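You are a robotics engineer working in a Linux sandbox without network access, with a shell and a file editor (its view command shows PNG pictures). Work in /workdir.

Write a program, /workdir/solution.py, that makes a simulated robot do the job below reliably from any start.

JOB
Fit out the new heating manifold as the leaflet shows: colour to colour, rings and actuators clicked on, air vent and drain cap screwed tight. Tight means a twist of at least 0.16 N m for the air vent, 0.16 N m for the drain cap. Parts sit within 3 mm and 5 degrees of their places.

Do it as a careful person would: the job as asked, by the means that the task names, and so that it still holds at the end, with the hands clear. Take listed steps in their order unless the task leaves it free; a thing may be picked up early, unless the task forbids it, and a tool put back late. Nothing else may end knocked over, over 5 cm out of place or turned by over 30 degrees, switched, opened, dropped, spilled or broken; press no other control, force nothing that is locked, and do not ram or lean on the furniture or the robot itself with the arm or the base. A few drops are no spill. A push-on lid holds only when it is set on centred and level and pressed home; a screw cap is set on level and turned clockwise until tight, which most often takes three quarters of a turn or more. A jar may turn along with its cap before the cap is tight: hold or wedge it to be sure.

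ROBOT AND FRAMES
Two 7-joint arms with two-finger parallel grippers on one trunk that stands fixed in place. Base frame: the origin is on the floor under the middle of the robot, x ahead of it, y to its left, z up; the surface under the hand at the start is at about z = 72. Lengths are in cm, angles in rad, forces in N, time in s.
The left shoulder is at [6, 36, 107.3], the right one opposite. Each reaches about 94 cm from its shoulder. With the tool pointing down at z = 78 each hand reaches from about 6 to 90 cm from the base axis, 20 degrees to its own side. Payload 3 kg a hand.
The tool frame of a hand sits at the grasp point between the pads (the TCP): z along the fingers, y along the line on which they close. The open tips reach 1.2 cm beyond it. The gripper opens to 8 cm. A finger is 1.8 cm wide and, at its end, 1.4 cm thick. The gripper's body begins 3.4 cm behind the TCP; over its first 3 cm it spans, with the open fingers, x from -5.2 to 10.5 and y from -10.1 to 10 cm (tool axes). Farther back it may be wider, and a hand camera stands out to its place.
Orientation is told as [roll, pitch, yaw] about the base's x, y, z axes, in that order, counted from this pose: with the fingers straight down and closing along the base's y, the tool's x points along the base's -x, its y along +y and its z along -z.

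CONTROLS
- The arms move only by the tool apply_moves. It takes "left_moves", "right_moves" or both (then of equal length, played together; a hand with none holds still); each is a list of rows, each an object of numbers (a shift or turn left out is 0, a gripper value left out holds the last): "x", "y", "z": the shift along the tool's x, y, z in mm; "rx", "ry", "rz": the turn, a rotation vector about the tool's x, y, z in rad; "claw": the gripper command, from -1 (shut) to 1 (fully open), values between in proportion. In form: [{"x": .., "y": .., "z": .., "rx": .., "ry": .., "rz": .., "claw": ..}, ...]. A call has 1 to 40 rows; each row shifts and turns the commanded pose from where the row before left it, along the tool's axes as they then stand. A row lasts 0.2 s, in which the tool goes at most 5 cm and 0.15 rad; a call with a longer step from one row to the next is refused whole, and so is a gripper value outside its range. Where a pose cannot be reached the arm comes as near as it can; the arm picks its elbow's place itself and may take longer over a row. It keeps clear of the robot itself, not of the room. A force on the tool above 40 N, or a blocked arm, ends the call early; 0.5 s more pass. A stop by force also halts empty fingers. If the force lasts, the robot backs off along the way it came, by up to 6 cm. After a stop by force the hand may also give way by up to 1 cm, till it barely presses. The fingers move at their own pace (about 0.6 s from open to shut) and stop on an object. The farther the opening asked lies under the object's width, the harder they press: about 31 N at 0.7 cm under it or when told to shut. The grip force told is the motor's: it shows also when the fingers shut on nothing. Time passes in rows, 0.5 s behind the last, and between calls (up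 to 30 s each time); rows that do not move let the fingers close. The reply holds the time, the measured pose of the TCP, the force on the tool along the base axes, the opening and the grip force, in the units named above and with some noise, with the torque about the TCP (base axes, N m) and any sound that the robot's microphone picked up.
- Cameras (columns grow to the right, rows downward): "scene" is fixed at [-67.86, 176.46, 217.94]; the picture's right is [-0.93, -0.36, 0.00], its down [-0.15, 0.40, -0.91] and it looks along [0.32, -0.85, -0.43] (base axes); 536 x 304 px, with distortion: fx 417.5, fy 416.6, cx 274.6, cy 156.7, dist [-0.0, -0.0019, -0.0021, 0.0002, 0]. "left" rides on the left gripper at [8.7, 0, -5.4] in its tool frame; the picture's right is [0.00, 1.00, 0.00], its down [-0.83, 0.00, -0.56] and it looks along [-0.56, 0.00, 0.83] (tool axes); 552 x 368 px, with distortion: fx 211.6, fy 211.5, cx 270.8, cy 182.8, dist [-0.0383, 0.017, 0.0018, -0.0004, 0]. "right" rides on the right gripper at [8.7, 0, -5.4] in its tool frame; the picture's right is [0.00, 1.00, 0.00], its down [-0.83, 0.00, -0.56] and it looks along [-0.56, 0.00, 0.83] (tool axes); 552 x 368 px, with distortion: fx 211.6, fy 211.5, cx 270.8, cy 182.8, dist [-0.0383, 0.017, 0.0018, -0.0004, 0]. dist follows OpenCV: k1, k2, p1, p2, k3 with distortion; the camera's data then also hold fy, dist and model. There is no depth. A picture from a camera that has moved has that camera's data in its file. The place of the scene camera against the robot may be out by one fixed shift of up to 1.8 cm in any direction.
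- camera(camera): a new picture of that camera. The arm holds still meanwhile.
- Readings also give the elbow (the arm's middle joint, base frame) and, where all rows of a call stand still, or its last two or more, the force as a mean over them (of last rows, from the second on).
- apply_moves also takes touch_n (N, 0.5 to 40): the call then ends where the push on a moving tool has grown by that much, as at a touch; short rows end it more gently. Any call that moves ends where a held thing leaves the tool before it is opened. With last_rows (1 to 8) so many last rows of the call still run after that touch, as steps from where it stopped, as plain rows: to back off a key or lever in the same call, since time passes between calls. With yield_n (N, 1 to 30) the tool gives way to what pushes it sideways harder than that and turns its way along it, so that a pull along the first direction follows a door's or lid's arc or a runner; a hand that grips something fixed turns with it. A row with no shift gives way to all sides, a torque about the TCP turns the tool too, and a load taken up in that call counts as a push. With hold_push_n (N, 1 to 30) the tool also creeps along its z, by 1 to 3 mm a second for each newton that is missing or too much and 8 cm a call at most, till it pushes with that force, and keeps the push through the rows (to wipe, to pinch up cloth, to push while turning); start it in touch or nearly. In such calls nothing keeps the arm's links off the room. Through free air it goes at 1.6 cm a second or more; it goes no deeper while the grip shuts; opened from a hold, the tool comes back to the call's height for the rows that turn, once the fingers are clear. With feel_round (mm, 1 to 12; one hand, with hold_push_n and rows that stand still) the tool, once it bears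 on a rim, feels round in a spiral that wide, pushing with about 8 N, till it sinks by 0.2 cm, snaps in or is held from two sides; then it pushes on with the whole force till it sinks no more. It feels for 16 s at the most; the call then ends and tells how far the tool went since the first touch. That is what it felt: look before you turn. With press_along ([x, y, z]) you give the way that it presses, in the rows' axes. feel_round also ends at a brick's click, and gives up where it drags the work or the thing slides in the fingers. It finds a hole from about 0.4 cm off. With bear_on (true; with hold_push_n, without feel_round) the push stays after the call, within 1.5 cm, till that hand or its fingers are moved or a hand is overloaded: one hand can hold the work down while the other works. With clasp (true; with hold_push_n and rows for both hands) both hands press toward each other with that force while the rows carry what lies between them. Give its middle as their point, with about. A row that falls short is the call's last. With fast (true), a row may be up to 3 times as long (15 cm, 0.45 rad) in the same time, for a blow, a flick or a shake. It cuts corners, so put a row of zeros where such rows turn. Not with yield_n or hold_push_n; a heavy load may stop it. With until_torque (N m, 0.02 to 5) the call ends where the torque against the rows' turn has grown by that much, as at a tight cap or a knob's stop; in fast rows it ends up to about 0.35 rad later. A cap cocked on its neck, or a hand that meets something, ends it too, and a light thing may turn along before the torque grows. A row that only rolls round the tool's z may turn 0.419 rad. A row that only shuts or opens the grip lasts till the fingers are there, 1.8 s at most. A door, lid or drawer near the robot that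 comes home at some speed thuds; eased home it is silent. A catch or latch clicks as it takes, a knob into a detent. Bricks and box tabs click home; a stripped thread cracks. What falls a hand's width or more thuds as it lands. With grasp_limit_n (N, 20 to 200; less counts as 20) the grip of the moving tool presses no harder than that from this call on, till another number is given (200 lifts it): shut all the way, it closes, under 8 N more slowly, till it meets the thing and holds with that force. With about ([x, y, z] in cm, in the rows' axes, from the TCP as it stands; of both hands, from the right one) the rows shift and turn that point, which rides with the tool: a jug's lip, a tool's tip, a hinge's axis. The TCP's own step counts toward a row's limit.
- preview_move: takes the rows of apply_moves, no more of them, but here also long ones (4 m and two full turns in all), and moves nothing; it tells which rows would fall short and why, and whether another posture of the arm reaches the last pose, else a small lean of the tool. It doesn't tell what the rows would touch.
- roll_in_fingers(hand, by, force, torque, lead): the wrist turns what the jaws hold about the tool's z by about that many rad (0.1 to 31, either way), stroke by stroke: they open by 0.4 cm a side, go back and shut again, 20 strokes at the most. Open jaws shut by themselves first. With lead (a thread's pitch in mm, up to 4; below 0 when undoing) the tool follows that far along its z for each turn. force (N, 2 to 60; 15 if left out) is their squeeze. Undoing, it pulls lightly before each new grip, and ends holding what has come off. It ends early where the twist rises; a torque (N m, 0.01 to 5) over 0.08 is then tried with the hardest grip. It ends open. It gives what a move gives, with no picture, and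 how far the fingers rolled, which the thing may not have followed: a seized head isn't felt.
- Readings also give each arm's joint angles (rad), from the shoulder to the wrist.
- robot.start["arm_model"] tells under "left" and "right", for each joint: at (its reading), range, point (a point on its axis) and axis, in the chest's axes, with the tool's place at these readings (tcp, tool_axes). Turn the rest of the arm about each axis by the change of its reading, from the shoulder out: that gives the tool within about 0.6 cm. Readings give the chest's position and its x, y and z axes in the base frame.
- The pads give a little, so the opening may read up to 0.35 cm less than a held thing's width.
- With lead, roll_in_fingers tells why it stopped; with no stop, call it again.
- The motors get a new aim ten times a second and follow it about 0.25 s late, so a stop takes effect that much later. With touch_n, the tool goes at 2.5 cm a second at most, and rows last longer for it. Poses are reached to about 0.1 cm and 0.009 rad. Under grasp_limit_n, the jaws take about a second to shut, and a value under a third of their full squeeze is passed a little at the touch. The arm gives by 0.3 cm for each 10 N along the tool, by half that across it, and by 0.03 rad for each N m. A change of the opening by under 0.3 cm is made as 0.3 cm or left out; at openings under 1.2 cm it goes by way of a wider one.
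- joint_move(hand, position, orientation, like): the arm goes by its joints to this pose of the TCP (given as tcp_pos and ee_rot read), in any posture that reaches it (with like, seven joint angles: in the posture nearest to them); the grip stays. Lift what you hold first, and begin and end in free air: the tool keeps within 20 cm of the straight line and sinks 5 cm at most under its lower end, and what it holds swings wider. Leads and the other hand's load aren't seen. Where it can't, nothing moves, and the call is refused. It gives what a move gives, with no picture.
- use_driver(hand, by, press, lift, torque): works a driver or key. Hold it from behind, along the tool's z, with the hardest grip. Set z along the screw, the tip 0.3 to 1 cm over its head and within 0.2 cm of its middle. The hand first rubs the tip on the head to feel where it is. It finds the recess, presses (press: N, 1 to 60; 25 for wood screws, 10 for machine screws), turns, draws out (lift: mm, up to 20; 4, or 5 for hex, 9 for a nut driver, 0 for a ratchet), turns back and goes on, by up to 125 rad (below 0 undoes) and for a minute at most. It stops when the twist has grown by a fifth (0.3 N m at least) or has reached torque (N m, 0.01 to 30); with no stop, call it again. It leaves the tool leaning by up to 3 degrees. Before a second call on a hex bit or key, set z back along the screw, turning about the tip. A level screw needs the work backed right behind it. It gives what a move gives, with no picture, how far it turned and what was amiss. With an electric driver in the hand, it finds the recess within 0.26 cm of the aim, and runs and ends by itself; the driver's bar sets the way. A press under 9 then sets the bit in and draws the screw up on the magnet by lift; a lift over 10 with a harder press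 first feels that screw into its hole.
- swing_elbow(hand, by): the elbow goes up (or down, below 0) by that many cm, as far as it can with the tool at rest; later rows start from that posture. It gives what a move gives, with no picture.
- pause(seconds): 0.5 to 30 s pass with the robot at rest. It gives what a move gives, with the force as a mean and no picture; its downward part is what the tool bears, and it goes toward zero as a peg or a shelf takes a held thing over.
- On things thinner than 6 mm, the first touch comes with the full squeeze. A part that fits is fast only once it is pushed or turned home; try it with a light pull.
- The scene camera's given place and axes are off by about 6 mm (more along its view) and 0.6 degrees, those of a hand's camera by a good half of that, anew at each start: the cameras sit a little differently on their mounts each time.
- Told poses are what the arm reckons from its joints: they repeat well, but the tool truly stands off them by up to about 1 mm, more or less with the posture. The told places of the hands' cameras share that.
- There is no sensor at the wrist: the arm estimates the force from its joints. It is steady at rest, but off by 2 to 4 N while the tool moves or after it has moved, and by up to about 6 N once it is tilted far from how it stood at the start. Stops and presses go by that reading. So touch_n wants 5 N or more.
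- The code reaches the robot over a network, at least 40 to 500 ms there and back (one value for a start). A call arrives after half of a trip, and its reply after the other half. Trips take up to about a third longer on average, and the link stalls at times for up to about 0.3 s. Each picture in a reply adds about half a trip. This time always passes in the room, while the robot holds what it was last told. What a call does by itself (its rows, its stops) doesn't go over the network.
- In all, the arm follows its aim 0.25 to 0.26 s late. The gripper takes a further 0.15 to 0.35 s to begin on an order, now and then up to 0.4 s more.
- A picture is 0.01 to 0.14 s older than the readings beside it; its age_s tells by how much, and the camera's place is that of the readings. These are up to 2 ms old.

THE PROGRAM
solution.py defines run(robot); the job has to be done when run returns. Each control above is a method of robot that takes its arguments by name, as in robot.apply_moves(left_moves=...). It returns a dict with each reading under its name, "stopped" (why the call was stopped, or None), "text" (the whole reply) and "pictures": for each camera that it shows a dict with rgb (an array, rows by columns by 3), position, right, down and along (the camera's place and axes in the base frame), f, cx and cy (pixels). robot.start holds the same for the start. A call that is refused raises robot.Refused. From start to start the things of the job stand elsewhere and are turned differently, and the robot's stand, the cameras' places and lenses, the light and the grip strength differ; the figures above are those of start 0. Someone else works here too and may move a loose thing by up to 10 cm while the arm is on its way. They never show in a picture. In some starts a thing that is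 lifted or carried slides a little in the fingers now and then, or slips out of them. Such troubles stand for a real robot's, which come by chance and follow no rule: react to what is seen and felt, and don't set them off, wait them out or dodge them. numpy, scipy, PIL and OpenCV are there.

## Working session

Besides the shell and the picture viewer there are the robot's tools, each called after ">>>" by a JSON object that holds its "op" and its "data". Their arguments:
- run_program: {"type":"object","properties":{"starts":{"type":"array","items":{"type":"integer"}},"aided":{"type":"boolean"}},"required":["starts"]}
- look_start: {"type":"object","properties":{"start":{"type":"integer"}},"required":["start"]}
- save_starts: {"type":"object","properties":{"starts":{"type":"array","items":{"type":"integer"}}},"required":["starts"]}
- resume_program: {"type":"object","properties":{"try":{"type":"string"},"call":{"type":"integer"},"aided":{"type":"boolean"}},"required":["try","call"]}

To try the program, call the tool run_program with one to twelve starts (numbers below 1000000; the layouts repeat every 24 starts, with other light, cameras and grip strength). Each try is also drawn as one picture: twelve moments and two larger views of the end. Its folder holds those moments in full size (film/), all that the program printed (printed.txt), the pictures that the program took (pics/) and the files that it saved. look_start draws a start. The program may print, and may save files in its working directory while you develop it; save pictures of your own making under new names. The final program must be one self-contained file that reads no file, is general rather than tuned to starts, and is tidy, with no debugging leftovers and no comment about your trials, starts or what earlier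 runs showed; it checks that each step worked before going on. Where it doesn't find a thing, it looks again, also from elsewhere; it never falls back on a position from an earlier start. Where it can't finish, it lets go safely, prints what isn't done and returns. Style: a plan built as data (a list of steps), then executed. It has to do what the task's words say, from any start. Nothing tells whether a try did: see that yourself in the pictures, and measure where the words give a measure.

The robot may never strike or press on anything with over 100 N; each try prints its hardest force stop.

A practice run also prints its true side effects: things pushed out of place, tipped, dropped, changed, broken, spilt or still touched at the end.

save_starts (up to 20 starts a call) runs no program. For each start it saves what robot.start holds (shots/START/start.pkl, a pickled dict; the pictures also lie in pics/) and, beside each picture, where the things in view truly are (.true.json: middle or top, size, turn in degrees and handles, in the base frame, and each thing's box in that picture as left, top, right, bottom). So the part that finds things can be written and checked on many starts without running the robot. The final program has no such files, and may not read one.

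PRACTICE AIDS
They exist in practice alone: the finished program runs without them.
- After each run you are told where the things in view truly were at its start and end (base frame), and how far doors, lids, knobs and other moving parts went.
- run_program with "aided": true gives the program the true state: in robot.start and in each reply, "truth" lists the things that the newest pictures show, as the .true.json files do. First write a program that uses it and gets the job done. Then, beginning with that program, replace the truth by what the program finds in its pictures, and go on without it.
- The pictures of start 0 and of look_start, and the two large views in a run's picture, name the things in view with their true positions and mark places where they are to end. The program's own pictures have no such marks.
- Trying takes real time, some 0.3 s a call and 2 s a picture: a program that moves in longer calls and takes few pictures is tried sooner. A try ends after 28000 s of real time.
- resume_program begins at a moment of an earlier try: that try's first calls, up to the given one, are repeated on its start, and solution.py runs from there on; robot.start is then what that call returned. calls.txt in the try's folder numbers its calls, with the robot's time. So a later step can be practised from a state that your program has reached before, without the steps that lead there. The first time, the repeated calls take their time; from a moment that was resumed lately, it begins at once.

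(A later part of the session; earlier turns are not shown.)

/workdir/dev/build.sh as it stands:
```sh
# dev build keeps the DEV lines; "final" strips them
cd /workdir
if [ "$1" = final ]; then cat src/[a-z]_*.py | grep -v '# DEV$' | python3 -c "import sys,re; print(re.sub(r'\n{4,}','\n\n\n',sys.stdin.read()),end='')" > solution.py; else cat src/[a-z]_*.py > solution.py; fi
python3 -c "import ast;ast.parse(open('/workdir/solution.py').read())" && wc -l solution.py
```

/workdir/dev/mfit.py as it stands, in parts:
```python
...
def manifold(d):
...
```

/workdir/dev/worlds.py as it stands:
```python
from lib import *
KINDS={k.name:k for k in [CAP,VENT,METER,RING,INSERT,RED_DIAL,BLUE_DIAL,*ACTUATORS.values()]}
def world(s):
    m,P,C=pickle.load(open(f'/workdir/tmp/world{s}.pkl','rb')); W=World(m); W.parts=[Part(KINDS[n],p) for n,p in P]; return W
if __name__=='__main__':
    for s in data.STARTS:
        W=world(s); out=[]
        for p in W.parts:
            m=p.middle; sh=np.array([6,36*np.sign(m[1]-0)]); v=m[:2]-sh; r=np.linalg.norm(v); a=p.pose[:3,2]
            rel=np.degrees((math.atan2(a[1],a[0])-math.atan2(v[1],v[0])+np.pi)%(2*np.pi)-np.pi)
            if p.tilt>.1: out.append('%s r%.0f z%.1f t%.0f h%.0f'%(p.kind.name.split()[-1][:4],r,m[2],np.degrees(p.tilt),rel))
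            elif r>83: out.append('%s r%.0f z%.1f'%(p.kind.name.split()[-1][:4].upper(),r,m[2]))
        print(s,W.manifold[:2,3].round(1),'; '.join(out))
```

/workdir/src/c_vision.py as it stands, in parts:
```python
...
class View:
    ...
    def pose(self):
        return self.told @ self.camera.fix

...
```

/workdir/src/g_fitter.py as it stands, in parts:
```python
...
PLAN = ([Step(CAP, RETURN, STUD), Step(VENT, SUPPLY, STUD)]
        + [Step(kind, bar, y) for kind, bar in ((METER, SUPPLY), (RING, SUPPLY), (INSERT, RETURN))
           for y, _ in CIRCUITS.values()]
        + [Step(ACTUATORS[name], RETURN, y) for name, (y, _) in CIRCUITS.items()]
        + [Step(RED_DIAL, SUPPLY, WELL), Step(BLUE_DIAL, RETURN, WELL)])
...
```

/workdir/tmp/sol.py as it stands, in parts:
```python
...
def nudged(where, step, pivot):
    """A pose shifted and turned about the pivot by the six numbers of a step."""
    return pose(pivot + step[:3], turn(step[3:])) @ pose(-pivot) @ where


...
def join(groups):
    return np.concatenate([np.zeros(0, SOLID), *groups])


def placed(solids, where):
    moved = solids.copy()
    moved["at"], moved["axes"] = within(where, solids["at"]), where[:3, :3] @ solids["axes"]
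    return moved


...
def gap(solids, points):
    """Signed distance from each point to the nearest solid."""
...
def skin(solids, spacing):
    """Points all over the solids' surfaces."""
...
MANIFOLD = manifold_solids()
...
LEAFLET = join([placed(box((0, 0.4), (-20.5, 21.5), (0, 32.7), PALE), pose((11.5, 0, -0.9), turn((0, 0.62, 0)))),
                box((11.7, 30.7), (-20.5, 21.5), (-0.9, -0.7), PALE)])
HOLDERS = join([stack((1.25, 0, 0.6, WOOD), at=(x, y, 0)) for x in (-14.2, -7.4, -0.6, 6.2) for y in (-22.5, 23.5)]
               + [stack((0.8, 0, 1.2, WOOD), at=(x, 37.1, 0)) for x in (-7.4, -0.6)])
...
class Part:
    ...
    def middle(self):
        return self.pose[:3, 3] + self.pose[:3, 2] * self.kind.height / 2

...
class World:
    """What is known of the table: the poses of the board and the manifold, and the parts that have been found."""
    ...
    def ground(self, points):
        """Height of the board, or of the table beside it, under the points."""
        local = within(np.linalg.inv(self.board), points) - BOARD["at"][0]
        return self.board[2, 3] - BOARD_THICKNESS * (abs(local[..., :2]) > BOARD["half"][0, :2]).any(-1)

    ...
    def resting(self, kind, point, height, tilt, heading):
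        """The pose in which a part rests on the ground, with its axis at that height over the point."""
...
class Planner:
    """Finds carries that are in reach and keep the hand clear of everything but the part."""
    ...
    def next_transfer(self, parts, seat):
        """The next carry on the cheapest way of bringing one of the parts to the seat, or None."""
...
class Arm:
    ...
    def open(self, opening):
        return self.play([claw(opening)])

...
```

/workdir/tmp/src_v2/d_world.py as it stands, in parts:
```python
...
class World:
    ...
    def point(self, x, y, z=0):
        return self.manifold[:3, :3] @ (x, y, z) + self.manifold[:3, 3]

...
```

```bash
cd /workdir; grep -h -B6 -A8 "grip 0.0 of 2.8" runs/029*/log.txt | cut -c1-170
```

```text
   grip 2.77 of 2.8 off [-0.2  -0.23  0.13] F [-7.5 -0.5 10.5]
   hold 0.83 shift [-0.06  0.06 -0.14] tilt [ 0.   -0.01] q [ 0.71  1.16 -0.03  1.08 -0.24  0.75  0.99]
   down [ 0.03 -0.02  0.06]  F [2.6 0.4 0.6]
   >> locking ring right [ 69.33 -13.02  73.7 ] fit [82.8  -2.92 78.9 ] 1.85 lean 22.5 22.5 calls 436
   pick 0.86 0.98 shift [-0.05 -0.1   0.  ] tilt [0. 0. 0.] q [ 0.25  0.7   0.05  1.78  0.61  0.6  -1.71]
   bore 0.66 1.0079402 0.017122708
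   grip 0.0 of 2.8 off [0.01 0.04 0.01] F [-1.8 -0.1 -1.3]
   no grip [0.01 0.03 0.01] 
   !! locking ring the fingers did not close on the locking ring [ 69.27 -13.4   74.65] calls 446
   outline 0.78 [-0.04 -0.06  0.  ]
   on seat? locking ring [-0.77  0.18] 0.61
   survey [78.8   4.54 72.9 ] missing []
     new locking ring [67.82 -9.37 73.7 ] 0.0 [6.35 0.8 ]
   >> locking ring right [67.82 -9.37 73.7 ] fit [82.77 -2.98 78.9 ] 2.28 lean 15.0 15.0 calls 477
   pick 0.75 0.9 shift [ 0.   -0.01  0.  ] tilt [0. 0. 0.] q [ 0.49  0.68 -0.09  1.87  0.48  0.4  -0.94]
--
   pressed 0.01 12.0
   outline 0.71 [0. 0. 0.]
   seated 0.81 proud -0.02
   >> locking ring right [64.66 24.73 73.7 ] fit [82.82 -3.16 78.9 ] 4.04 lean 22.5 22.5 calls 422
   pick 0.84 0.96 shift [-0.09  0.16  0.  ] tilt [0. 0. 0.] q [ 0.73  1.15  0.11  1.06 -0.16  0.54  0.07]
   bore 0.65 1.0008161 0.015167239
   grip 0.0 of 2.8 off [-0.01 -0.05 -0.01] F [ 1.  -1.  -0.5]
   no grip [ 0.   -0.05 -0.01] 
   !! locking ring the fingers did not close on the locking ring [64.36 24.62 74.63] calls 434
   outline 0.73 [-0.01  0.13  0.  ]
   on seat? locking ring [-0.84  0.13] 0.65
   survey [78.8  -5.51 72.9 ] missing []
     new locking ring [68.48 18.42 73.7 ] 0.0 [5.97 0.77]
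   >> locking ring right [68.48 18.42 73.7 ] fit [82.81 -3.03 78.9 ] 2.92 lean 15.0 15.0 calls 465
   pick 0.79 0.81 shift [-0.11  0.15  0.  ] tilt [0. 0. 0.] q [ 0.73  1.15  0.    1.   -0.1   0.74  0.31]
--
   grip 2.77 of 2.8 off [ 0.03  0.04 -0.03] F [0.6 0.  1.1]
   hold 0.82 shift [ 0.01  0.01 -0.04] tilt [ 0.01 -0.01] q [ 0.49  0.81  0.04  1.93  0.44 -0.13 -0.4 ]
   down [ 0.02  0.03 -0.04]  F [0.3 0.3 0.9]
   >> locking ring right [67.37  5.98 73.7 ] fit [82.78 -8.07 78.9 ] 1.49 lean 15.0 15.0 calls 515
   pick 0.82 0.95 shift [-0.04  0.01  0.  ] tilt [0. 0. 0.] q [ 0.56  0.84  0.05  1.57 -0.25  0.5   0.52]
   bore 0.73 0.980154 0.020045634
   grip 0.0 of 2.8 off [ 0.02 -0.03  0.02] F [-1.   3.1  2.3]
   no grip [ 0.02 -0.03  0.02] 
   !! locking ring the fingers did not close on the locking ring [67.14  5.9  74.69] calls 526
   outline 0.76 [ 0.   -0.04  0.  ]
   on seat? locking ring [-0.73  0.3 ] 0.52
   survey [78.83 -0.59 72.9 ] missing []
     new locking ring [65.06 -0.5  73.7 ] 0.0 [5.89 0.77]
   >> locking ring right [65.06 -0.5  73.7 ] fit [82.78 -8.11 78.9 ] 1.41 lean 15.0 15.0 calls 557
   pick 0.85 0.97 shift [0.02 0.03 0.  ] tilt [0. 0. 0.] q [ 0.46  0.7   0.08  1.85 -0.14  0.33  0.1 ]
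```

```bash
cd /workdir/dev; cat t5.py; cat data.py | head -50; export OMP_NUM_THREADS=1; time python3 t5.py 3
```

```text
from worlds import *
PORTS=[y for y,_ in CIRCUITS.values()]
PLAN=[(CAP,RETURN,STUD),(VENT,SUPPLY,STUD)]+[(k,x,y) for k,x in ((METER,SUPPLY),(RING,SUPPLY),(INSERT,RETURN)) for y in PORTS]+[(ACTUATORS[n],RETURN,y) for n,(y,_) in CIRCUITS.items()]+[(RED_DIAL,SUPPLY,WELL),(BLUE_DIAL,RETURN,WELL)]
def lean(T): return np.degrees(np.arccos(np.clip(-T[2,2],-1,1)))
def sim(s,verbose):
    W=world(s); n=0; t0=time.time(); notes=[]
    for kind,x,y in PLAN:
        seat=pose(W.point(x,y,kind.seat))
        for k in range(6):
            P=Planner(W); t=P.next_transfer([p for p in W.parts if p.kind is kind and not p.fitted],seat)
            if t is None: notes.append('NONE '+kind.name); break
            G=t.grips.tools[0]; n+=1
            line='%s %s %s c%.1f pick l%.0f sp%.1f place l%.0f sp%.1f roll %.1f w%.1f z%.1f'%(t.part.kind.name,t.side[0],'SEAT' if (t.way=='fit') else 'to %s t%.0f'%(t.target[:2,3].round(),np.degrees(Part(kind,t.target).tilt)),t.cost,lean(t.pick),posture(t.side,t.pick)[1],lean(t.place),posture(t.side,t.place)[1],posture(t.side,t.place)[2],t.grips.width,G[2,3])
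            if verbose: print('  ',line)
            elif ((t.way=='fit') and t.cost>5) or t.part.kind is not kind or Part(kind,t.target).tilt>.1 or t.cost>10: notes.append(line)
            t.part.pose=t.target; t.part.fitted=(t.way=='fit')
            if (t.way=='fit'): break
        else: notes.append('LOOP '+kind.name)
    print(s,'transfers',n,'%.0fs'%(time.time()-t0)); [print('    ',x) for x in notes]; sys.stdout.flush()
if __name__=='__main__':
    v=sys.argv[1]=='v'
    for s in map(int,sys.argv[1+v:]): sim(s,v)
import pickle, glob, cv2, json
def survey(s):
    out=pickle.load(open(sorted(glob.glob(f'/workdir/runs/*_start{s}/survey.pkl'))[-1],'rb'))
    for o in out: o['pic']['rgb']=cv2.imdecode(o['pic']['rgb'],1)
    return out
STARTS=[0,25,2,3,4,5,6,7,8,9,34,11,12,13,14,15,16,17,18,19]
DY={0:-5,1:0,2:5,3:5,4:0,5:0,6:5,7:-5,8:-5,9:0,10:0,11:0,12:10,13:5,14:0,15:5,16:-5,17:5,18:0,19:-5}
3 transfers 22 17s
real	0m17.740s
user	0m15.847s
sys	0m1.874s
```

```bash
cd /workdir/dev; cat worlds.py; cat > t33.py <<'E'
"""Planner on synthetic layouts: parts mixed from the known layouts, some shoved or toppled."""
from worlds import *
ALLW={s:world(s) for s in data.STARTS}
def lean(T): return np.degrees(np.arccos(np.clip(-T[2,2],-1,1)))
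def free(W,p):
    sc=join([placed(MANIFOLD,W.manifold),placed(LEAFLET,W.board)]+[q.solids for q in W.parts if q is not p])
    return gap(sc,skin(p.solids,0.5)).min()>0.5
def synth(seed):
    rng=np.random.default_rng(seed); base=ALLW[rng.choice(data.STARTS)]; W=World(base.manifold.copy())
    for step in PLAN:
        while True:
            V=ALLW[rng.choice(data.STARTS)]; c=[p for p in V.parts if p.kind is step.kind]; p=c[rng.integers(len(c))]
            q=Part(p.kind,W.manifold@np.linalg.inv(V.manifold)@p.pose)
            if q.tilt>0.3: q.pose=nudged(q.pose,np.r_[0,0,0,0,0,rng.uniform(0,6.28)],q.middle)
            if free(W,q): W.parts.append(q); break
    return W,rng
def shove(W,p,rng,topple):
    for _ in range(200):
        a,d=rng.uniform(0,6.28),rng.uniform(3,10); tilt=np.radians(rng.choice((180,)+p.kind.side_rests*2)) if topple else p.tilt
        q=Part(p.kind,W.resting(p.kind,p.middle+d*np.array([np.cos(a),np.sin(a),0]),p.kind.height/2,tilt,rng.uniform(0,6.28)))
        old=p.pose; p.pose=q.pose
        pts=skin(p.solids,0.5)
        if free(W,p) and p.middle[0]>57 and np.ptp(W.ground(pts))==0 and gap(placed(HOLDERS,W.board),pts).min()>0: return
        p.pose=old
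def sim(seed):
    W,rng=synth(seed); n=0; t0=time.time(); notes=[]
    events={int(i):k for k,i in enumerate(rng.choice(len(PLAN),3,replace=False))}
    for i,step in enumerate(PLAN):
        kind=step.kind; seat=pose(W.point(step.x,step.y,kind.seat))
        for k in range(10):
            t=Planner(W).next_transfer([p for p in W.parts if p.kind is kind and not p.fitted],seat)
            if t is None:
                ps=[p for p in W.parts if p.kind is kind and not p.fitted]
                notes.append('NONE %s %s dy%.0f'%(kind.name,[(p.middle.round(1).tolist(),p.pose[:3,2].round(2).tolist()) for p in ps],W.manifold[1,3]))
                pickle.dump((W.manifold,[(p.kind.name,p.pose,p.fitted) for p in W.parts],i),open(f'/workdir/tmp/none_{seed}_{i}.pkl','wb'))
                ps[0].pose,ps[0].fitted=seat,True; break
            if i in events: shove(W,t.part,rng,events.pop(i)==0); continue
            n+=1
            if t.way=='drag' or t.cost>20: notes.append('%s %s %s cost %.1f from %s'%(t.way,t.part.kind.name,t.side,t.cost,t.part.middle.round(1)))
            t.part.pose=t.target; t.part.fitted=(t.way=='fit')
            if t.way=='fit': break
        else:
            ps=[p for p in W.parts if p.kind is kind and not p.fitted]
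            notes.append('LOOP '+kind.name+str([(p.middle.round(1).tolist(),p.pose[:3,2].round(2).tolist()) for p in ps]))
            pickle.dump((W.manifold,[(p.kind.name,p.pose,p.fitted) for p in W.parts],i),open(f'/workdir/tmp/none_{seed}_{i}.pkl','wb'))
            ps[0].pose,ps[0].fitted=seat,True
    print(seed,'transfers',n,'%.0fs'%(time.time()-t0)); [print('    ',x) for x in notes]; sys.stdout.flush()
if __name__=='__main__':
    for s in range(int(sys.argv[1]),int(sys.argv[2])): sim(s)
E
export OMP_NUM_THREADS=1; cd /workdir; bash dev/build.sh; cd dev; nohup python3 t33.py 0 120 > ../tmp/t33_a.txt 2>&1 &
sleep 60; cat /workdir/tmp/t33_a.txt
```

```text
from lib import *
KINDS={k.name:k for k in [CAP,VENT,METER,RING,INSERT,RED_DIAL,BLUE_DIAL,*ACTUATORS.values()]}
def world(s):
    m,P,C=pickle.load(open(f'/workdir/tmp/world{s}.pkl','rb')); W=World(m); W.parts=[Part(KINDS[n],p) for n,p in P]; return W
if __name__=='__main__':
    for s in data.STARTS:
        W=world(s); out=[]
        for p in W.parts:
            m=p.middle; sh=np.array([6,36*np.sign(m[1]-0)]); v=m[:2]-sh; r=np.linalg.norm(v); a=p.pose[:3,2]
            rel=np.degrees((math.atan2(a[1],a[0])-math.atan2(v[1],v[0])+np.pi)%(2*np.pi)-np.pi)
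            if p.tilt>.1: out.append('%s r%.0f z%.1f t%.0f h%.0f'%(p.kind.name.split()[-1][:4],r,m[2],np.degrees(p.tilt),rel))
            elif r>83: out.append('%s r%.0f z%.1f'%(p.kind.name.split()[-1][:4].upper(),r,m[2]))
        print(s,W.manifold[:2,3].round(1),'; '.join(out))
1736 solution.py
0 transfers 27 33s
```

>>> {"op": "run_program", "data": {"starts": [20,21,22,23,84,85,86,87,89,90,91,96]}}

```text
start 20: the program ran to its end; ended at 1381 s after 841 calls; force stops 0; side effects: none; picture: runs/030_start20/film.png
truly, at the start (base frame, cm): valve insert middle [64.6, 28.0, 74.4], turned -90.0 degrees; flow meter middle [62.6, -23.3, 75.7], turned -160.0 degrees; valve insert middle [68.7, 29.7, 74.4], turned -161.0 degrees; flow meter middle [73.4, -17.8, 75.7], turned -104.0 degrees; valve insert middle [81.2, 28.7, 74.4], turned -161.0 degrees; flow meter middle [68.0, -18.4, 75.7], turned -29.0 degrees; valve insert middle [91.9, 30.4, 73.5], turned 24.0 degrees; flow meter middle [85.0, -18.0, 75.7], turned -90.0 degrees; blue thermometer middle [64.7, 42.6, 74.3], turned -13.0 degrees; red thermometer middle [83.5, 42.1, 74.3], turned -165.0 degrees; red actuator middle [78.2, -31.6, 75.5], turned -90.0 degrees; locking ring middle [65.6, 36.1, 73.7], turned -83.0 degrees; yellow actuator middle [65.3, -34.8, 74.8], turned 24.0 degrees; locking ring middle [71.4, 34.8, 73.7], turned -90.0 degrees; green actuator middle [84.2, -26.2, 74.8], turned 23.0 degrees; locking ring middle [76.1, 32.5, 73.7], turned -141.0 degrees
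truly, at the end (base frame, cm): flow meter middle [82.8, 6.8, 80.2], turned -137.0 degrees; flow meter middle [82.8, -3.1, 80.2], turned -133.0 degrees; flow meter middle [82.9, 11.8, 80.2], turned -51.0 degrees; flow meter middle [82.8, 1.9, 80.2], turned -115.0 degrees; blue thermometer middle [74.9, 17.9, 78.7], turned -34.0 degrees; red thermometer middle [83.0, 17.8, 78.7], turned 161.0 degrees; red actuator middle [74.9, 11.9, 80.6], turned -69.0 degrees; locking ring middle [82.8, 1.8, 79.7], turned -96.0 degrees; yellow actuator middle [74.8, 6.9, 80.6], turned -31.0 degrees; locking ring middle [82.8, 6.8, 79.7], turned -79.0 degrees; green actuator middle [74.8, 1.9, 80.6], turned 112.0 degrees; locking ring middle [82.9, 11.8, 79.7], turned -137.0 degrees; blue actuator middle [74.7, -3.1, 80.6], turned -63.0 degrees; locking ring middle [82.7, -3.1, 79.7], turned 56.0 degrees; air vent middle [82.7, -9.1, 80.5], turned -127.0 degrees; drain cap middle [74.7, -9.1, 78.8], turned -95.0 degrees
truly, parts that move: soap bar drawer slides from 0 (shut) to 270 (open) mm: 0 at the start, 0 to 0 on the way, 0 at the end; moth block drawer slides from 0 (shut) to 270 (open) mm: 0 at the start, 0 to 0 on the way, 0 at the end
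locking ring: the fingers did not close on the locking ring
yellow actuator: the part slipped out of the fingers

start 21: the program ran to its end; ended at 1554 s after 797 calls; force stops 0; side effects: none; picture: runs/030_start21/film.png
truly, at the start (base frame, cm): valve insert middle [66.4, 16.2, 74.4], turned -17.0 degrees; flow meter middle [65.3, -11.1, 75.7], turned 5.0 degrees; valve insert middle [68.6, 20.5, 74.4], turned -63.0 degrees; flow meter middle [68.0, -28.4, 75.7], turned 149.0 degrees; valve insert middle [77.4, 20.4, 74.4], turned 158.0 degrees; flow meter middle [78.2, -28.0, 75.7], turned -90.0 degrees; valve insert middle [79.9, 16.1, 74.4], turned -29.0 degrees; flow meter middle [84.9, -35.5, 75.7], turned -114.0 degrees; blue thermometer middle [64.5, 32.6, 74.3], turned 14.0 degrees; red thermometer middle [83.7, 31.0, 74.3], turned -98.0 degrees; red actuator middle [78.2, -41.6, 75.5], turned -90.0 degrees; locking ring middle [91.7, 23.8, 72.8], turned -25.0 degrees; yellow actuator middle [64.2, -34.7, 74.8], turned -77.0 degrees; locking ring middle [68.5, 25.3, 73.7], turned -4.0 degrees; green actuator middle [85.0, -41.6, 75.5], turned -90.0 degrees; locking ring middle [78.2, 24.8, 73.7], turned -90.0 degrees
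truly, at the end (base frame, cm): flow meter middle [83.0, 2.0, 80.2], turned 28.0 degrees; flow meter middle [82.9, -8.0, 80.2], turned 165.0 degrees; flow meter middle [82.9, -3.0, 80.2], turned -103.0 degrees; flow meter middle [82.8, -13.0, 80.2], turned -119.0 degrees; blue thermometer middle [75.0, 8.1, 78.7], turned 8.0 degrees; red thermometer middle [83.0, 8.0, 78.7], turned -119.0 degrees; red actuator middle [74.9, 2.0, 80.6], turned -50.0 degrees; locking ring middle [82.9, -13.0, 79.7], turned 44.0 degrees; yellow actuator middle [74.9, -3.0, 80.6], turned 87.0 degrees; locking ring middle [82.9, -3.0, 79.7], turned 26.0 degrees; green actuator middle [74.9, -8.0, 80.6], turned -65.0 degrees; locking ring middle [82.9, 2.0, 79.7], turned -92.0 degrees; blue actuator middle [74.9, -13.0, 80.6], turned -70.0 degrees; locking ring middle [82.9, -8.0, 79.7], turned -29.0 degrees; air vent middle [82.8, -19.0, 80.5], turned -38.0 degrees; drain cap middle [74.8, -19.0, 78.8], turned -135.0 degrees
truly, parts that move: soap bar drawer slides from 0 (shut) to 270 (open) mm: 0 at the start, 0 to 0 on the way, 0 at the end
locking ring: things have moved near the locking ring

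start 22: the program ran to its end; ended at 1100 s after 587 calls; force stops 0; side effects: none; picture: runs/030_start22/film.png
truly, at the start (base frame, cm): valve insert middle [91.8, 35.5, 73.5], turned 50.0 degrees; flow meter middle [85.2, -17.9, 75.7], turned 85.0 degrees; valve insert middle [91.3, 41.3, 73.5], turned 137.0 degrees; flow meter middle [71.4, -13.0, 75.7], turned -90.0 degrees; valve insert middle [78.2, 33.0, 74.4], turned -90.0 degrees; flow meter middle [75.1, -14.6, 75.7], turned -81.0 degrees; valve insert middle [80.7, 36.7, 74.4], turned 101.0 degrees; flow meter middle [82.0, -13.7, 75.7], turned 166.0 degrees; blue thermometer middle [73.1, 49.2, 74.3], turned 131.0 degrees; red thermometer middle [84.4, 56.5, 73.4], turned 60.0 degrees; red actuator middle [78.2, -26.6, 75.5], turned -90.0 degrees; locking ring middle [70.9, 35.7, 73.7], turned 179.0 degrees; yellow actuator middle [62.6, -19.4, 74.8], turned -84.0 degrees; locking ring middle [68.2, 40.5, 73.7], turned -61.0 degrees; green actuator middle [85.0, -26.6, 75.5], turned -90.0 degrees; locking ring middle [78.1, 41.5, 73.7], turned -152.0 degrees
truly, at the end (base frame, cm): valve insert middle [91.8, 35.5, 73.5], turned 50.0 degrees; flow meter middle [90.0, -11.4, 73.1], turned -175.0 degrees; valve insert middle [91.3, 41.3, 73.5], turned 137.0 degrees; flow meter middle [82.8, 16.9, 80.2], turned -92.0 degrees; valve insert middle [78.2, 33.0, 74.4], turned -90.0 degrees; flow meter middle [82.8, 11.9, 80.2], turned -89.0 degrees; valve insert middle [80.7, 36.7, 74.4], turned 101.0 degrees; flow meter middle [82.7, 6.9, 80.2], turned 149.0 degrees; blue thermometer middle [73.1, 49.2, 74.3], turned 131.0 degrees; red thermometer middle [84.4, 56.5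, 73.4], turned 60.0 degrees; red actuator middle [78.2, -26.6, 75.5], turned -90.0 degrees; locking ring middle [70.9, 35.7, 73.7], turned 179.0 degrees; yellow actuator middle [62.9, -19.4, 74.8], turned 0.0 degrees; locking ring middle [68.2, 40.5, 73.7], turned -61.0 degrees; green actuator middle [85.0, -26.6, 75.5], turned -90.0 degrees; locking ring middle [78.1, 41.5, 73.7], turned -152.0 degrees
flow meter: the part slipped out of the fingers
flow meter: no flow meter can be taken
flow meter: no flow meter can be taken
flow meter: no flow meter can be taken
flow meter: no flow meter can be taken
flow meter: no flow meter can be taken
Not done: flow meter, locking ring, locking ring, locking ring, locking ring, valve insert, valve insert, valve insert, valve insert, red actuator, yellow actuator, green actuator, blue actuator, red thermometer, blue thermometer

start 23: the program ran to its end; ended at 1227 s after 803 calls; force stops 0; side effects: none; picture: runs/030_start23/film.png
truly, at the start (base frame, cm): valve insert middle [64.6, 18.0, 74.4], turned -90.0 degrees; flow meter middle [66.9, -11.4, 75.7], turned 41.0 degrees; valve insert middle [75.6, 19.6, 74.4], turned 139.0 degrees; flow meter middle [73.6, -30.4, 75.7], turned 176.0 degrees; valve insert middle [91.1, 19.9, 73.5], turned 123.0 degrees; flow meter middle [80.6, -31.6, 75.7], turned -162.0 degrees; valve insert middle [80.0, 15.8, 74.4], turned -66.0 degrees; flow meter middle [85.0, -28.0, 75.7], turned -90.0 degrees; blue thermometer middle [64.3, 12.1, 74.3], turned -142.0 degrees; red thermometer middle [83.0, 37.2, 73.4], turned 167.0 degrees; red actuator middle [78.2, -41.6, 75.5], turned -90.0 degrees; locking ring middle [65.6, 22.6, 73.7], turned 3.0 degrees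; yellow actuator middle [63.4, -25.4, 74.8], turned 40.0 degrees; locking ring middle [71.4, 24.8, 73.7], turned -90.0 degrees; green actuator middle [85.0, -41.6, 75.5], turned -90.0 degrees; locking ring middle [75.7, 24.5, 73.7], turned 175.0 degrees
truly, at the end (base frame, cm): flow meter middle [82.9, 1.9, 80.2], turned 64.0 degrees; flow meter middle [82.8, -13.0, 80.2], turned 173.0 degrees; flow meter middle [82.9, -8.1, 80.2], turned -139.0 degrees; flow meter middle [82.9, -3.0, 80.2], turned -107.0 degrees; blue thermometer middle [74.9, 8.0, 78.7], turned -138.0 degrees; red thermometer middle [82.9, 8.0, 78.7], turned 141.0 degrees; red actuator middle [74.9, 2.0, 80.6], turned -54.0 degrees; locking ring middle [82.9, -3.0, 79.7], turned 1.0 degrees; yellow actuator middle [74.9, -3.0, 80.6], turned -129.0 degrees; locking ring middle [82.8, -8.0, 79.7], turned -30.0 degrees; green actuator middle [74.8, -8.0, 80.6], turned -72.0 degrees; locking ring middle [82.8, -13.0, 79.7], turned -102.0 degrees; blue actuator middle [74.8, -13.0, 80.6], turned 101.0 degrees; locking ring middle [82.9, 2.0, 79.7], turned 4.0 degrees; air vent middle [82.8, -19.0, 80.5], turned 137.0 degrees; drain cap middle [74.8, -19.0, 78.8], turned 27.0 degrees

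start 84: the program ran to its end; ended at 1440 s after 889 calls; force stops 0; side effects: none; picture: runs/030_start84/film.png
truly, at the start (base frame, cm): valve insert middle [62.5, 34.3, 74.4], turned 118.0 degrees; flow meter middle [67.9, 2.4, 75.7], turned 110.0 degrees; valve insert middle [88.0, 39.9, 74.4], turned 139.0 degrees; flow meter middle [71.4, -13.0, 75.7], turned -90.0 degrees; valve insert middle [72.1, 35.3, 74.4], turned -16.0 degrees; flow meter middle [78.2, -13.0, 75.7], turned -90.0 degrees; valve insert middle [92.7, 36.3, 73.5], turned -120.0 degrees; flow meter middle [73.7, -21.6, 75.7], turned 45.0 degrees; blue thermometer middle [67.4, 24.9, 74.3], turned -104.0 degrees; red thermometer middle [82.5, 55.5, 73.4], turned 1.0 degrees; red actuator middle [78.2, -26.6, 75.5], turned -90.0 degrees; locking ring middle [62.2, 41.4, 73.7], turned -23.0 degrees; yellow actuator middle [62.1, -27.3, 74.8], turned -62.0 degrees; locking ring middle [68.9, 39.6, 73.7], turned 8.0 degrees; green actuator middle [83.9, -26.3, 74.8], turned 28.0 degrees; locking ring middle [78.2, 39.8, 73.7], turned -90.0 degrees
truly, at the end (base frame, cm): flow meter middle [82.8, 16.8, 80.2], turned 120.0 degrees; flow meter middle [82.7, 11.9, 80.2], turned -85.0 degrees; blue thermometer middle [74.8, 22.9, 78.7], turned -107.0 degrees; red thermometer middle [82.8, 22.8, 78.7], turned -63.0 degrees; red actuator middle [74.8, 16.9, 80.6], turned -91.0 degrees; locking ring middle [82.8, 1.9, 79.7], turned -38.0 degrees; yellow actuator middle [74.8, 11.9, 80.6], turned -132.0 degrees; locking ring middle [82.8, 6.9, 79.7], turned -6.0 degrees; green actuator middle [74.8, 6.9, 80.6], turned 109.0 degrees; locking ring middle [82.8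, 11.9, 79.7], turned -98.0 degrees; blue actuator middle [74.8, 1.9, 80.6], turned -63.0 degrees; locking ring middle [82.8, 16.9, 79.7], turned 5.0 degrees; air vent middle [82.7, -4.1, 80.5], turned -101.0 degrees; drain cap middle [74.7, -4.1, 78.8], turned 116.0 degrees; hand towel middle [61.0, -70.0, 88.1], its own corners [[46.5, -93.1, 88.1], [76.4, -91.9, 88.1], [74.9, -47.8, 88.1], [45.1, -48.9, 88.1]], 100% lying open; soap bar drawer middle [63.8, -63.5, 77.6], slid to 0.0 (shut 0.0, open 27.0)
truly, parts that move: soap bar drawer slides from 0 (shut) to 270 (open) mm: 0 at the start, 0 to 0 on the way, 0 at the end
air vent: the part slipped out of the fingers
yellow actuator: the fingers did not close on the yellow actuator

start 85: the program ran to its end; ended at 1384 s after 807 calls; force stops 0; side effects: none; picture: runs/030_start85/film.png
truly, at the start (base frame, cm): valve insert middle [71.1, 30.5, 74.4], turned 144.0 degrees; flow meter middle [65.9, -7.8, 75.7], turned 124.0 degrees; valve insert middle [92.0, 34.5, 73.5], turned -93.0 degrees; flow meter middle [71.4, -18.0, 75.7], turned -90.0 degrees; valve insert middle [78.2, 28.0, 74.4], turned -90.0 degrees; flow meter middle [78.2, -18.0, 75.7], turned -90.0 degrees; valve insert middle [73.3, 26.4, 74.4], turned 84.0 degrees; flow meter middle [83.4, -20.6, 75.7], turned -87.0 degrees; blue thermometer middle [66.1, 43.7, 74.3], turned -149.0 degrees; red thermometer middle [83.6, 45.4, 73.4], turned 80.0 degrees; red actuator middle [79.3, -33.9, 74.8], turned -47.0 degrees; locking ring middle [64.6, 34.8, 73.7], turned -90.0 degrees; yellow actuator middle [63.1, -26.7, 74.8], turned 180.0 degrees; locking ring middle [70.4, 36.9, 73.7], turned -79.0 degrees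; green actuator middle [84.0, -27.3, 74.8], turned 161.0 degrees; locking ring middle [78.2, 34.8, 73.7], turned -90.0 degrees
truly, at the end (base frame, cm): flow meter middle [82.9, 11.9, 80.2], turned 179.0 degrees; flow meter middle [82.9, 6.9, 80.2], turned -110.0 degrees; flow meter middle [82.9, 1.9, 80.2], turned -105.0 degrees; flow meter middle [82.9, -3.1, 80.2], turned -105.0 degrees; blue thermometer middle [74.9, 18.0, 78.7], turned -174.0 degrees; red thermometer middle [83.0, 17.9, 78.7], turned 93.0 degrees; red actuator middle [74.9, 12.0, 80.6], turned -125.0 degrees; locking ring middle [82.8, -3.1, 79.7], turned -26.0 degrees; yellow actuator middle [74.9, 7.0, 80.6], turned 113.0 degrees; locking ring middle [82.8, 1.9, 79.7], turned -76.0 degrees; green actuator middle [74.8, 2.0, 80.6], turned -112.0 degrees; locking ring middle [82.9, 6.9, 79.7], turned -83.0 degrees; blue actuator middle [74.8, -3.0, 80.6], turned -56.0 degrees; locking ring middle [82.9, 11.9, 79.7], turned -80.0 degrees; air vent middle [82.8, -9.1, 80.5], turned -30.0 degrees; drain cap middle [74.8, -9.0, 78.8], turned -28.0 degrees
red actuator: the part slipped out of the fingers

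start 86: the program ran to its end; ended at 1442 s after 860 calls; force stops 0; side effects: none; picture: runs/030_start86/film.png
truly, at the start (base frame, cm): valve insert middle [64.6, 23.0, 74.4], turned -90.0 degrees; flow meter middle [65.4, -25.9, 75.7], turned -112.0 degrees; valve insert middle [71.4, 23.0, 74.4], turned -90.0 degrees; flow meter middle [70.0, -32.1, 75.7], turned -85.0 degrees; valve insert middle [91.8, 25.2, 73.5], turned -25.0 degrees; flow meter middle [83.4, -24.0, 75.7], turned -54.0 degrees; valve insert middle [85.0, 23.0, 74.4], turned -90.0 degrees; flow meter middle [82.5, -28.0, 75.7], turned 25.0 degrees; blue thermometer middle [65.4, 8.2, 74.3], turned -3.0 degrees; red thermometer middle [80.7, 47.8, 73.4], turned -100.0 degrees; red actuator middle [77.2, -37.3, 74.8], turned 164.0 degrees; locking ring middle [64.6, 29.8, 73.7], turned -90.0 degrees; yellow actuator middle [64.9, -33.0, 74.8], turned -58.0 degrees; locking ring middle [69.4, 31.9, 73.7], turned 104.0 degrees; green actuator middle [85.0, -36.6, 75.5], turned -90.0 degrees; locking ring middle [77.2, 25.9, 73.7], turned -74.0 degrees
truly, at the end (base frame, cm): flow meter middle [82.9, 6.9, 80.2], turned -131.0 degrees; flow meter middle [82.9, -8.0, 80.2], turned -70.0 degrees; flow meter middle [82.9, 1.9, 80.2], turned -69.0 degrees; flow meter middle [82.9, -3.1, 80.2], turned 10.0 degrees; blue thermometer middle [74.9, 13.0, 78.7], turned -26.0 degrees; red thermometer middle [82.9, 12.9, 78.7], turned -136.0 degrees; red actuator middle [74.9, 7.0, 80.6], turned 127.0 degrees; locking ring middle [82.9, -3.0, 79.7], turned -55.0 degrees; yellow actuator middle [74.9, 2.0, 80.6], turned -53.0 degrees; locking ring middle [82.9, -8.0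, 79.7], turned -158.0 degrees; green actuator middle [74.9, -3.0, 80.6], turned -59.0 degrees; locking ring middle [82.9, 7.0, 79.7], turned -79.0 degrees; blue actuator middle [74.9, -8.0, 80.6], turned 178.0 degrees; locking ring middle [82.9, 2.0, 79.7], turned -91.0 degrees; air vent middle [82.9, -14.0, 80.5], turned -49.0 degrees; drain cap middle [74.9, -14.0, 78.8], turned 162.0 degrees
drain cap: the fingers did not close on the drain cap
valve insert: the part slipped out of the fingers

start 87: the program ran to its end; ended at 1321 s after 744 calls; force stops 0; side effects: none; picture: runs/030_start87/film.png
truly, at the start (base frame, cm): valve insert middle [64.6, 28.0, 74.4], turned -90.0 degrees; flow meter middle [63.4, -2.8, 75.7], turned 168.0 degrees; valve insert middle [71.9, 30.5, 74.4], turned -120.0 degrees; flow meter middle [74.5, -17.5, 75.7], turned 127.0 degrees; valve insert middle [81.5, 27.0, 74.4], turned 21.0 degrees; flow meter middle [84.2, -23.0, 75.7], turned -138.0 degrees; valve insert middle [91.4, 31.2, 73.5], turned 67.0 degrees; flow meter middle [85.0, -18.0, 75.7], turned -90.0 degrees; blue thermometer middle [67.1, 41.6, 74.3], turned -10.0 degrees; red thermometer middle [78.1, 46.5, 73.8], turned -173.0 degrees; red actuator middle [78.2, -31.6, 75.5], turned -90.0 degrees; locking ring middle [63.4, 33.7, 73.7], turned 141.0 degrees; yellow actuator middle [61.2, -33.3, 74.8], turned 52.0 degrees; locking ring middle [74.6, 36.3, 73.7], turned -17.0 degrees; green actuator middle [85.0, -31.6, 75.5], turned -90.0 degrees; locking ring middle [83.1, 33.9, 73.7], turned 27.0 degrees
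truly, at the end (base frame, cm): flow meter middle [82.9, 11.9, 80.2], turned -152.0 degrees; flow meter middle [82.7, -3.1, 80.2], turned -150.0 degrees; flow meter middle [82.9, 6.9, 80.2], turned -108.0 degrees; blue thermometer middle [74.9, 18.0, 78.7], turned -27.0 degrees; red thermometer middle [82.9, 17.9, 78.7], turned -127.0 degrees; red actuator middle [74.9, 12.0, 80.6], turned -65.0 degrees; locking ring middle [82.8, 1.9, 79.7], turned 137.0 degrees; yellow actuator middle [74.8, 7.0, 80.6], turned -115.0 degrees; locking ring middle [82.8, 6.9, 79.7], turned -22.0 degrees; green actuator middle [74.8, 2.0, 80.6], turned -67.0 degrees; locking ring middle [82.9, 11.9, 79.7], turned 32.0 degrees; blue actuator middle [74.8, -3.0, 80.6], turned -111.0 degrees; locking ring middle [82.8, -3.1, 79.7], turned 55.0 degrees; air vent middle [82.7, -9.1, 80.5], turned -58.0 degrees; drain cap middle [74.7, -9.0, 78.8], turned -28.0 degrees; hand towel middle [61.0, -75.0, 88.1], its own corners [[46.5, -98.1, 88.1], [76.4, -96.9, 88.1], [74.9, -52.6, 88.1], [45.0, -53.9, 88.1]], 100% lying open

start 89: the program ran to its end; ended at 1385 s after 843 calls; force stops 0; side effects: none; picture: runs/030_start89/film.png
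truly, at the start (base frame, cm): valve insert middle [65.2, 30.9, 74.4], turned 6.0 degrees; flow meter middle [61.2, -30.4, 75.7], turned 173.0 degrees; valve insert middle [69.7, 25.8, 74.4], turned -8.0 degrees; flow meter middle [67.5, -27.0, 75.7], turned 23.0 degrees; valve insert middle [91.0, 30.2, 73.5], turned -115.0 degrees; flow meter middle [74.9, -18.9, 75.7], turned -173.0 degrees; valve insert middle [69.5, 30.7, 74.4], turned -2.0 degrees; flow meter middle [82.5, -19.2, 75.7], turned 79.0 degrees; blue thermometer middle [88.3, 44.9, 74.3], turned 88.0 degrees; red thermometer middle [74.1, 41.1, 74.3], turned 4.0 degrees; red actuator middle [75.5, -34.2, 74.8], turned -69.0 degrees; locking ring middle [76.5, 30.3, 73.7], turned 156.0 degrees; yellow actuator middle [61.6, -23.2, 74.8], turned -102.0 degrees; locking ring middle [66.7, 36.8, 73.7], turned 158.0 degrees; green actuator middle [84.7, -32.7, 74.8], turned 104.0 degrees; locking ring middle [91.6, 37.0, 72.8], turned 38.0 degrees
truly, at the end (base frame, cm): flow meter middle [82.9, 12.0, 80.2], turned 172.0 degrees; flow meter middle [82.8, -3.0, 80.2], turned 7.0 degrees; flow meter middle [82.8, 1.9, 80.2], turned 149.0 degrees; flow meter middle [82.9, 7.0, 80.2], turned 66.0 degrees; blue thermometer middle [74.9, 18.1, 78.7], turned 28.0 degrees; red thermometer middle [82.9, 17.9, 78.7], turned -28.0 degrees; red actuator middle [74.9, 12.0, 80.6], turned 160.0 degrees; locking ring middle [82.9, 11.9, 79.7], turned 157.0 degrees; yellow actuator middle [74.8, 7.0, 80.6], turned 135.0 degrees; locking ring middle [82.8, 1.9, 79.7], turned 144.0 degrees; green actuator middle [74.8, 2.0, 80.6], turned 122.0 degrees; locking ring middle [82.8, -3.1, 79.7], turned 86.0 degrees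; blue actuator middle [74.8, -3.0, 80.6], turned -112.0 degrees; locking ring middle [82.8, 6.9, 79.7], turned 50.0 degrees; air vent middle [82.7, -9.1, 80.5], turned 175.0 degrees; drain cap middle [74.7, -9.0, 78.8], turned -143.0 degrees
valve insert: the part slipped out of the fingers

start 90: the program ran to its end; ended at 1367 s after 812 calls; force stops 0; side effects: none; picture: runs/030_start90/film.png
truly, at the start (base frame, cm): valve insert middle [78.6, 30.2, 74.4], turned 90.0 degrees; flow meter middle [63.9, 2.8, 75.7], turned -103.0 degrees; valve insert middle [71.4, 23.0, 74.4], turned -90.0 degrees; flow meter middle [71.4, -23.0, 75.7], turned -90.0 degrees; valve insert middle [75.6, 23.2, 74.4], turned 170.0 degrees; flow meter middle [76.6, -22.0, 75.7], turned 22.0 degrees; valve insert middle [87.3, 23.8, 74.4], turned 53.0 degrees; flow meter middle [82.9, -23.7, 75.7], turned -129.0 degrees; blue thermometer middle [62.0, 38.4, 74.3], turned -12.0 degrees; red thermometer middle [77.7, 45.1, 73.4], turned -173.0 degrees; red actuator middle [77.4, -32.6, 74.8], turned 41.0 degrees; locking ring middle [64.6, 29.8, 73.7], turned -90.0 degrees; yellow actuator middle [62.9, -3.3, 74.8], turned -143.0 degrees; locking ring middle [72.1, 31.2, 73.7], turned -55.0 degrees; green actuator middle [84.1, -35.6, 74.8], turned -2.0 degrees; locking ring middle [80.9, 23.1, 73.7], turned 94.0 degrees
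truly, at the end (base frame, cm): flow meter middle [82.9, 6.9, 80.2], turned -82.0 degrees; flow meter middle [82.8, -8.0, 80.2], turned -84.0 degrees; flow meter middle [82.9, 1.9, 80.2], turned -2.0 degrees; flow meter middle [82.8, -3.0, 80.2], turned -143.0 degrees; blue thermometer middle [74.9, 13.0, 78.7], turned -28.0 degrees; red thermometer middle [82.9, 13.0, 78.7], turned 137.0 degrees; red actuator middle [74.8, 7.0, 80.6], turned 123.0 degrees; locking ring middle [82.8, 1.9, 79.7], turned -79.0 degrees; yellow actuator middle [74.8, 2.0, 80.6], turned 133.0 degrees; locking ring middle [82.8, 6.9, 79.7], turned -58.0 degrees; green actuator middle [74.8, -3.0, 80.6], turned 118.0 degrees; locking ring middle [82.8, -3.1, 79.7], turned 129.0 degrees; blue actuator middle [74.8, -8.0, 80.6], turned -68.0 degrees; locking ring middle [82.8, -8.1, 79.7], turned 70.0 degrees; air vent middle [82.8, -14.1, 80.5], turned -158.0 degrees; drain cap middle [74.8, -14.0, 78.8], turned -135.0 degrees
drain cap: things have moved near the drain cap

start 91: the program ran to its end; ended at 1263 s after 839 calls; force stops 0; side effects: none; picture: runs/030_start91/film.png
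truly, at the start (base frame, cm): valve insert middle [91.8, 24.4, 73.5], turned 163.0 degrees; flow meter middle [67.8, -11.4, 75.7], turned 26.0 degrees; valve insert middle [71.4, 18.0, 74.4], turned -90.0 degrees; flow meter middle [71.4, -28.0, 75.7], turned -90.0 degrees; valve insert middle [64.6, 20.4, 74.4], turned 16.0 degrees; flow meter middle [78.2, -28.0, 75.7], turned -90.0 degrees; valve insert middle [78.9, 25.8, 74.4], turned -112.0 degrees; flow meter middle [85.0, -28.0, 75.7], turned -90.0 degrees; blue thermometer middle [67.0, 7.4, 74.3], turned -60.0 degrees; red thermometer middle [75.9, 40.1, 73.4], turned -5.0 degrees; red actuator middle [78.2, -41.6, 75.5], turned -90.0 degrees; locking ring middle [64.6, 24.8, 73.7], turned -90.0 degrees; yellow actuator middle [65.8, -36.8, 74.8], turned 140.0 degrees; locking ring middle [76.3, 20.2, 73.7], turned -115.0 degrees; green actuator middle [85.0, -38.4, 74.8], turned -86.0 degrees; locking ring middle [71.0, 24.2, 73.7], turned -151.0 degrees
truly, at the end (base frame, cm): flow meter middle [82.8, 1.9, 80.2], turned 53.0 degrees; flow meter middle [82.7, -13.1, 80.2], turned -95.0 degrees; flow meter middle [82.8, -8.1, 80.2], turned -78.0 degrees; flow meter middle [82.8, -3.1, 80.2], turned -102.0 degrees; blue thermometer middle [74.9, 7.9, 78.7], turned -74.0 degrees; red thermometer middle [82.9, 7.9, 78.7], turned -29.0 degrees; red actuator middle [74.8, 1.9, 80.6], turned -47.0 degrees; locking ring middle [82.8, -3.1, 79.7], turned -70.0 degrees; yellow actuator middle [74.8, -3.1, 80.6], turned 118.0 degrees; locking ring middle [82.8, -13.1, 79.7], turned 139.0 degrees; green actuator middle [74.8, -8.1, 80.6], turned 112.0 degrees; locking ring middle [82.8, -8.1, 79.7], turned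 -75.0 degrees; blue actuator middle [74.8, -13.1, 80.6], turned -108.0 degrees; locking ring middle [82.8, 1.9, 79.7], turned -68.0 degrees; air vent middle [82.7, -19.1, 80.5], turned 168.0 degrees; drain cap middle [74.7, -19.1, 78.8], turned -154.0 degrees

start 96: the program ran to its end; ended at 1838 s after 1120 calls; force stops 0; side effects: none; picture: runs/030_start96/film.png
truly, at the start (base frame, cm): valve insert middle [76.1, 25.7, 74.4], turned -174.0 degrees; flow meter middle [61.2, -22.5, 75.7], turned -26.0 degrees; valve insert middle [67.7, 17.6, 74.4], turned -11.0 degrees; flow meter middle [71.4, -28.0, 75.7], turned -90.0 degrees; valve insert middle [80.3, 17.4, 74.4], turned 26.0 degrees; flow meter middle [75.7, -31.7, 75.7], turned 101.0 degrees; valve insert middle [83.4, 24.9, 74.4], turned 171.0 degrees; flow meter middle [85.0, -28.0, 75.7], turned -90.0 degrees; blue thermometer middle [69.3, 29.8, 74.3], turned -91.0 degrees; red thermometer middle [81.9, 32.8, 74.3], turned -34.0 degrees; red actuator middle [78.2, -41.6, 75.5], turned -90.0 degrees; locking ring middle [73.2, 15.8, 73.7], turned -178.0 degrees; yellow actuator middle [64.5, -37.1, 74.8], turned 29.0 degrees; locking ring middle [68.4, 23.3, 73.7], turned -17.0 degrees; green actuator middle [85.0, -41.6, 75.5], turned -90.0 degrees; locking ring middle [90.8, 19.0, 72.8], turned 95.0 degrees
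truly, at the end (base frame, cm): flow meter middle [82.9, -8.0, 80.2], turned -74.0 degrees; flow meter middle [82.9, -13.0, 80.2], turned 98.0 degrees; flow meter middle [82.9, -3.0, 80.2], turned -105.0 degrees; blue thermometer middle [74.9, 7.9, 78.7], turned -98.0 degrees; red thermometer middle [83.0, 7.9, 78.7], turned -55.0 degrees; red actuator middle [74.9, 2.0, 80.6], turned -48.0 degrees; locking ring middle [82.9, 1.9, 79.7], turned -167.0 degrees; yellow actuator middle [74.9, -3.0, 80.6], turned 111.0 degrees; locking ring middle [82.9, -3.1, 79.7], turned 103.0 degrees; green actuator middle [74.9, -8.0, 80.6], turned 153.0 degrees; locking ring middle [82.9, -13.1, 79.7], turned 154.0 degrees; blue actuator middle [74.9, -13.0, 80.6], turned -70.0 degrees; locking ring middle [82.9, -8.1, 79.7], turned -48.0 degrees; air vent middle [82.8, -19.1, 80.5], turned 117.0 degrees; drain cap middle [74.8, -19.0, 78.8], turned -109.0 degrees; soap bar drawer middle [63.8, -78.5, 77.6], slid to 0.0 (shut 0.0, open 27.0)
truly, parts that move: soap bar drawer slides from 0 (shut) to 270 (open) mm: 0 at the start, 0 to 0 on the way, 0 at the end; moth block drawer slides from 0 (shut) to 270 (open) mm: 0 at the start, 0 to 0 on the way, 0 at the end
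valve insert: things have moved near the valve insert
green actuator: the part slipped out of the fingers
green actuator: the part slipped out of the fingers
green actuator: the fingers did not close on the green actuator
```

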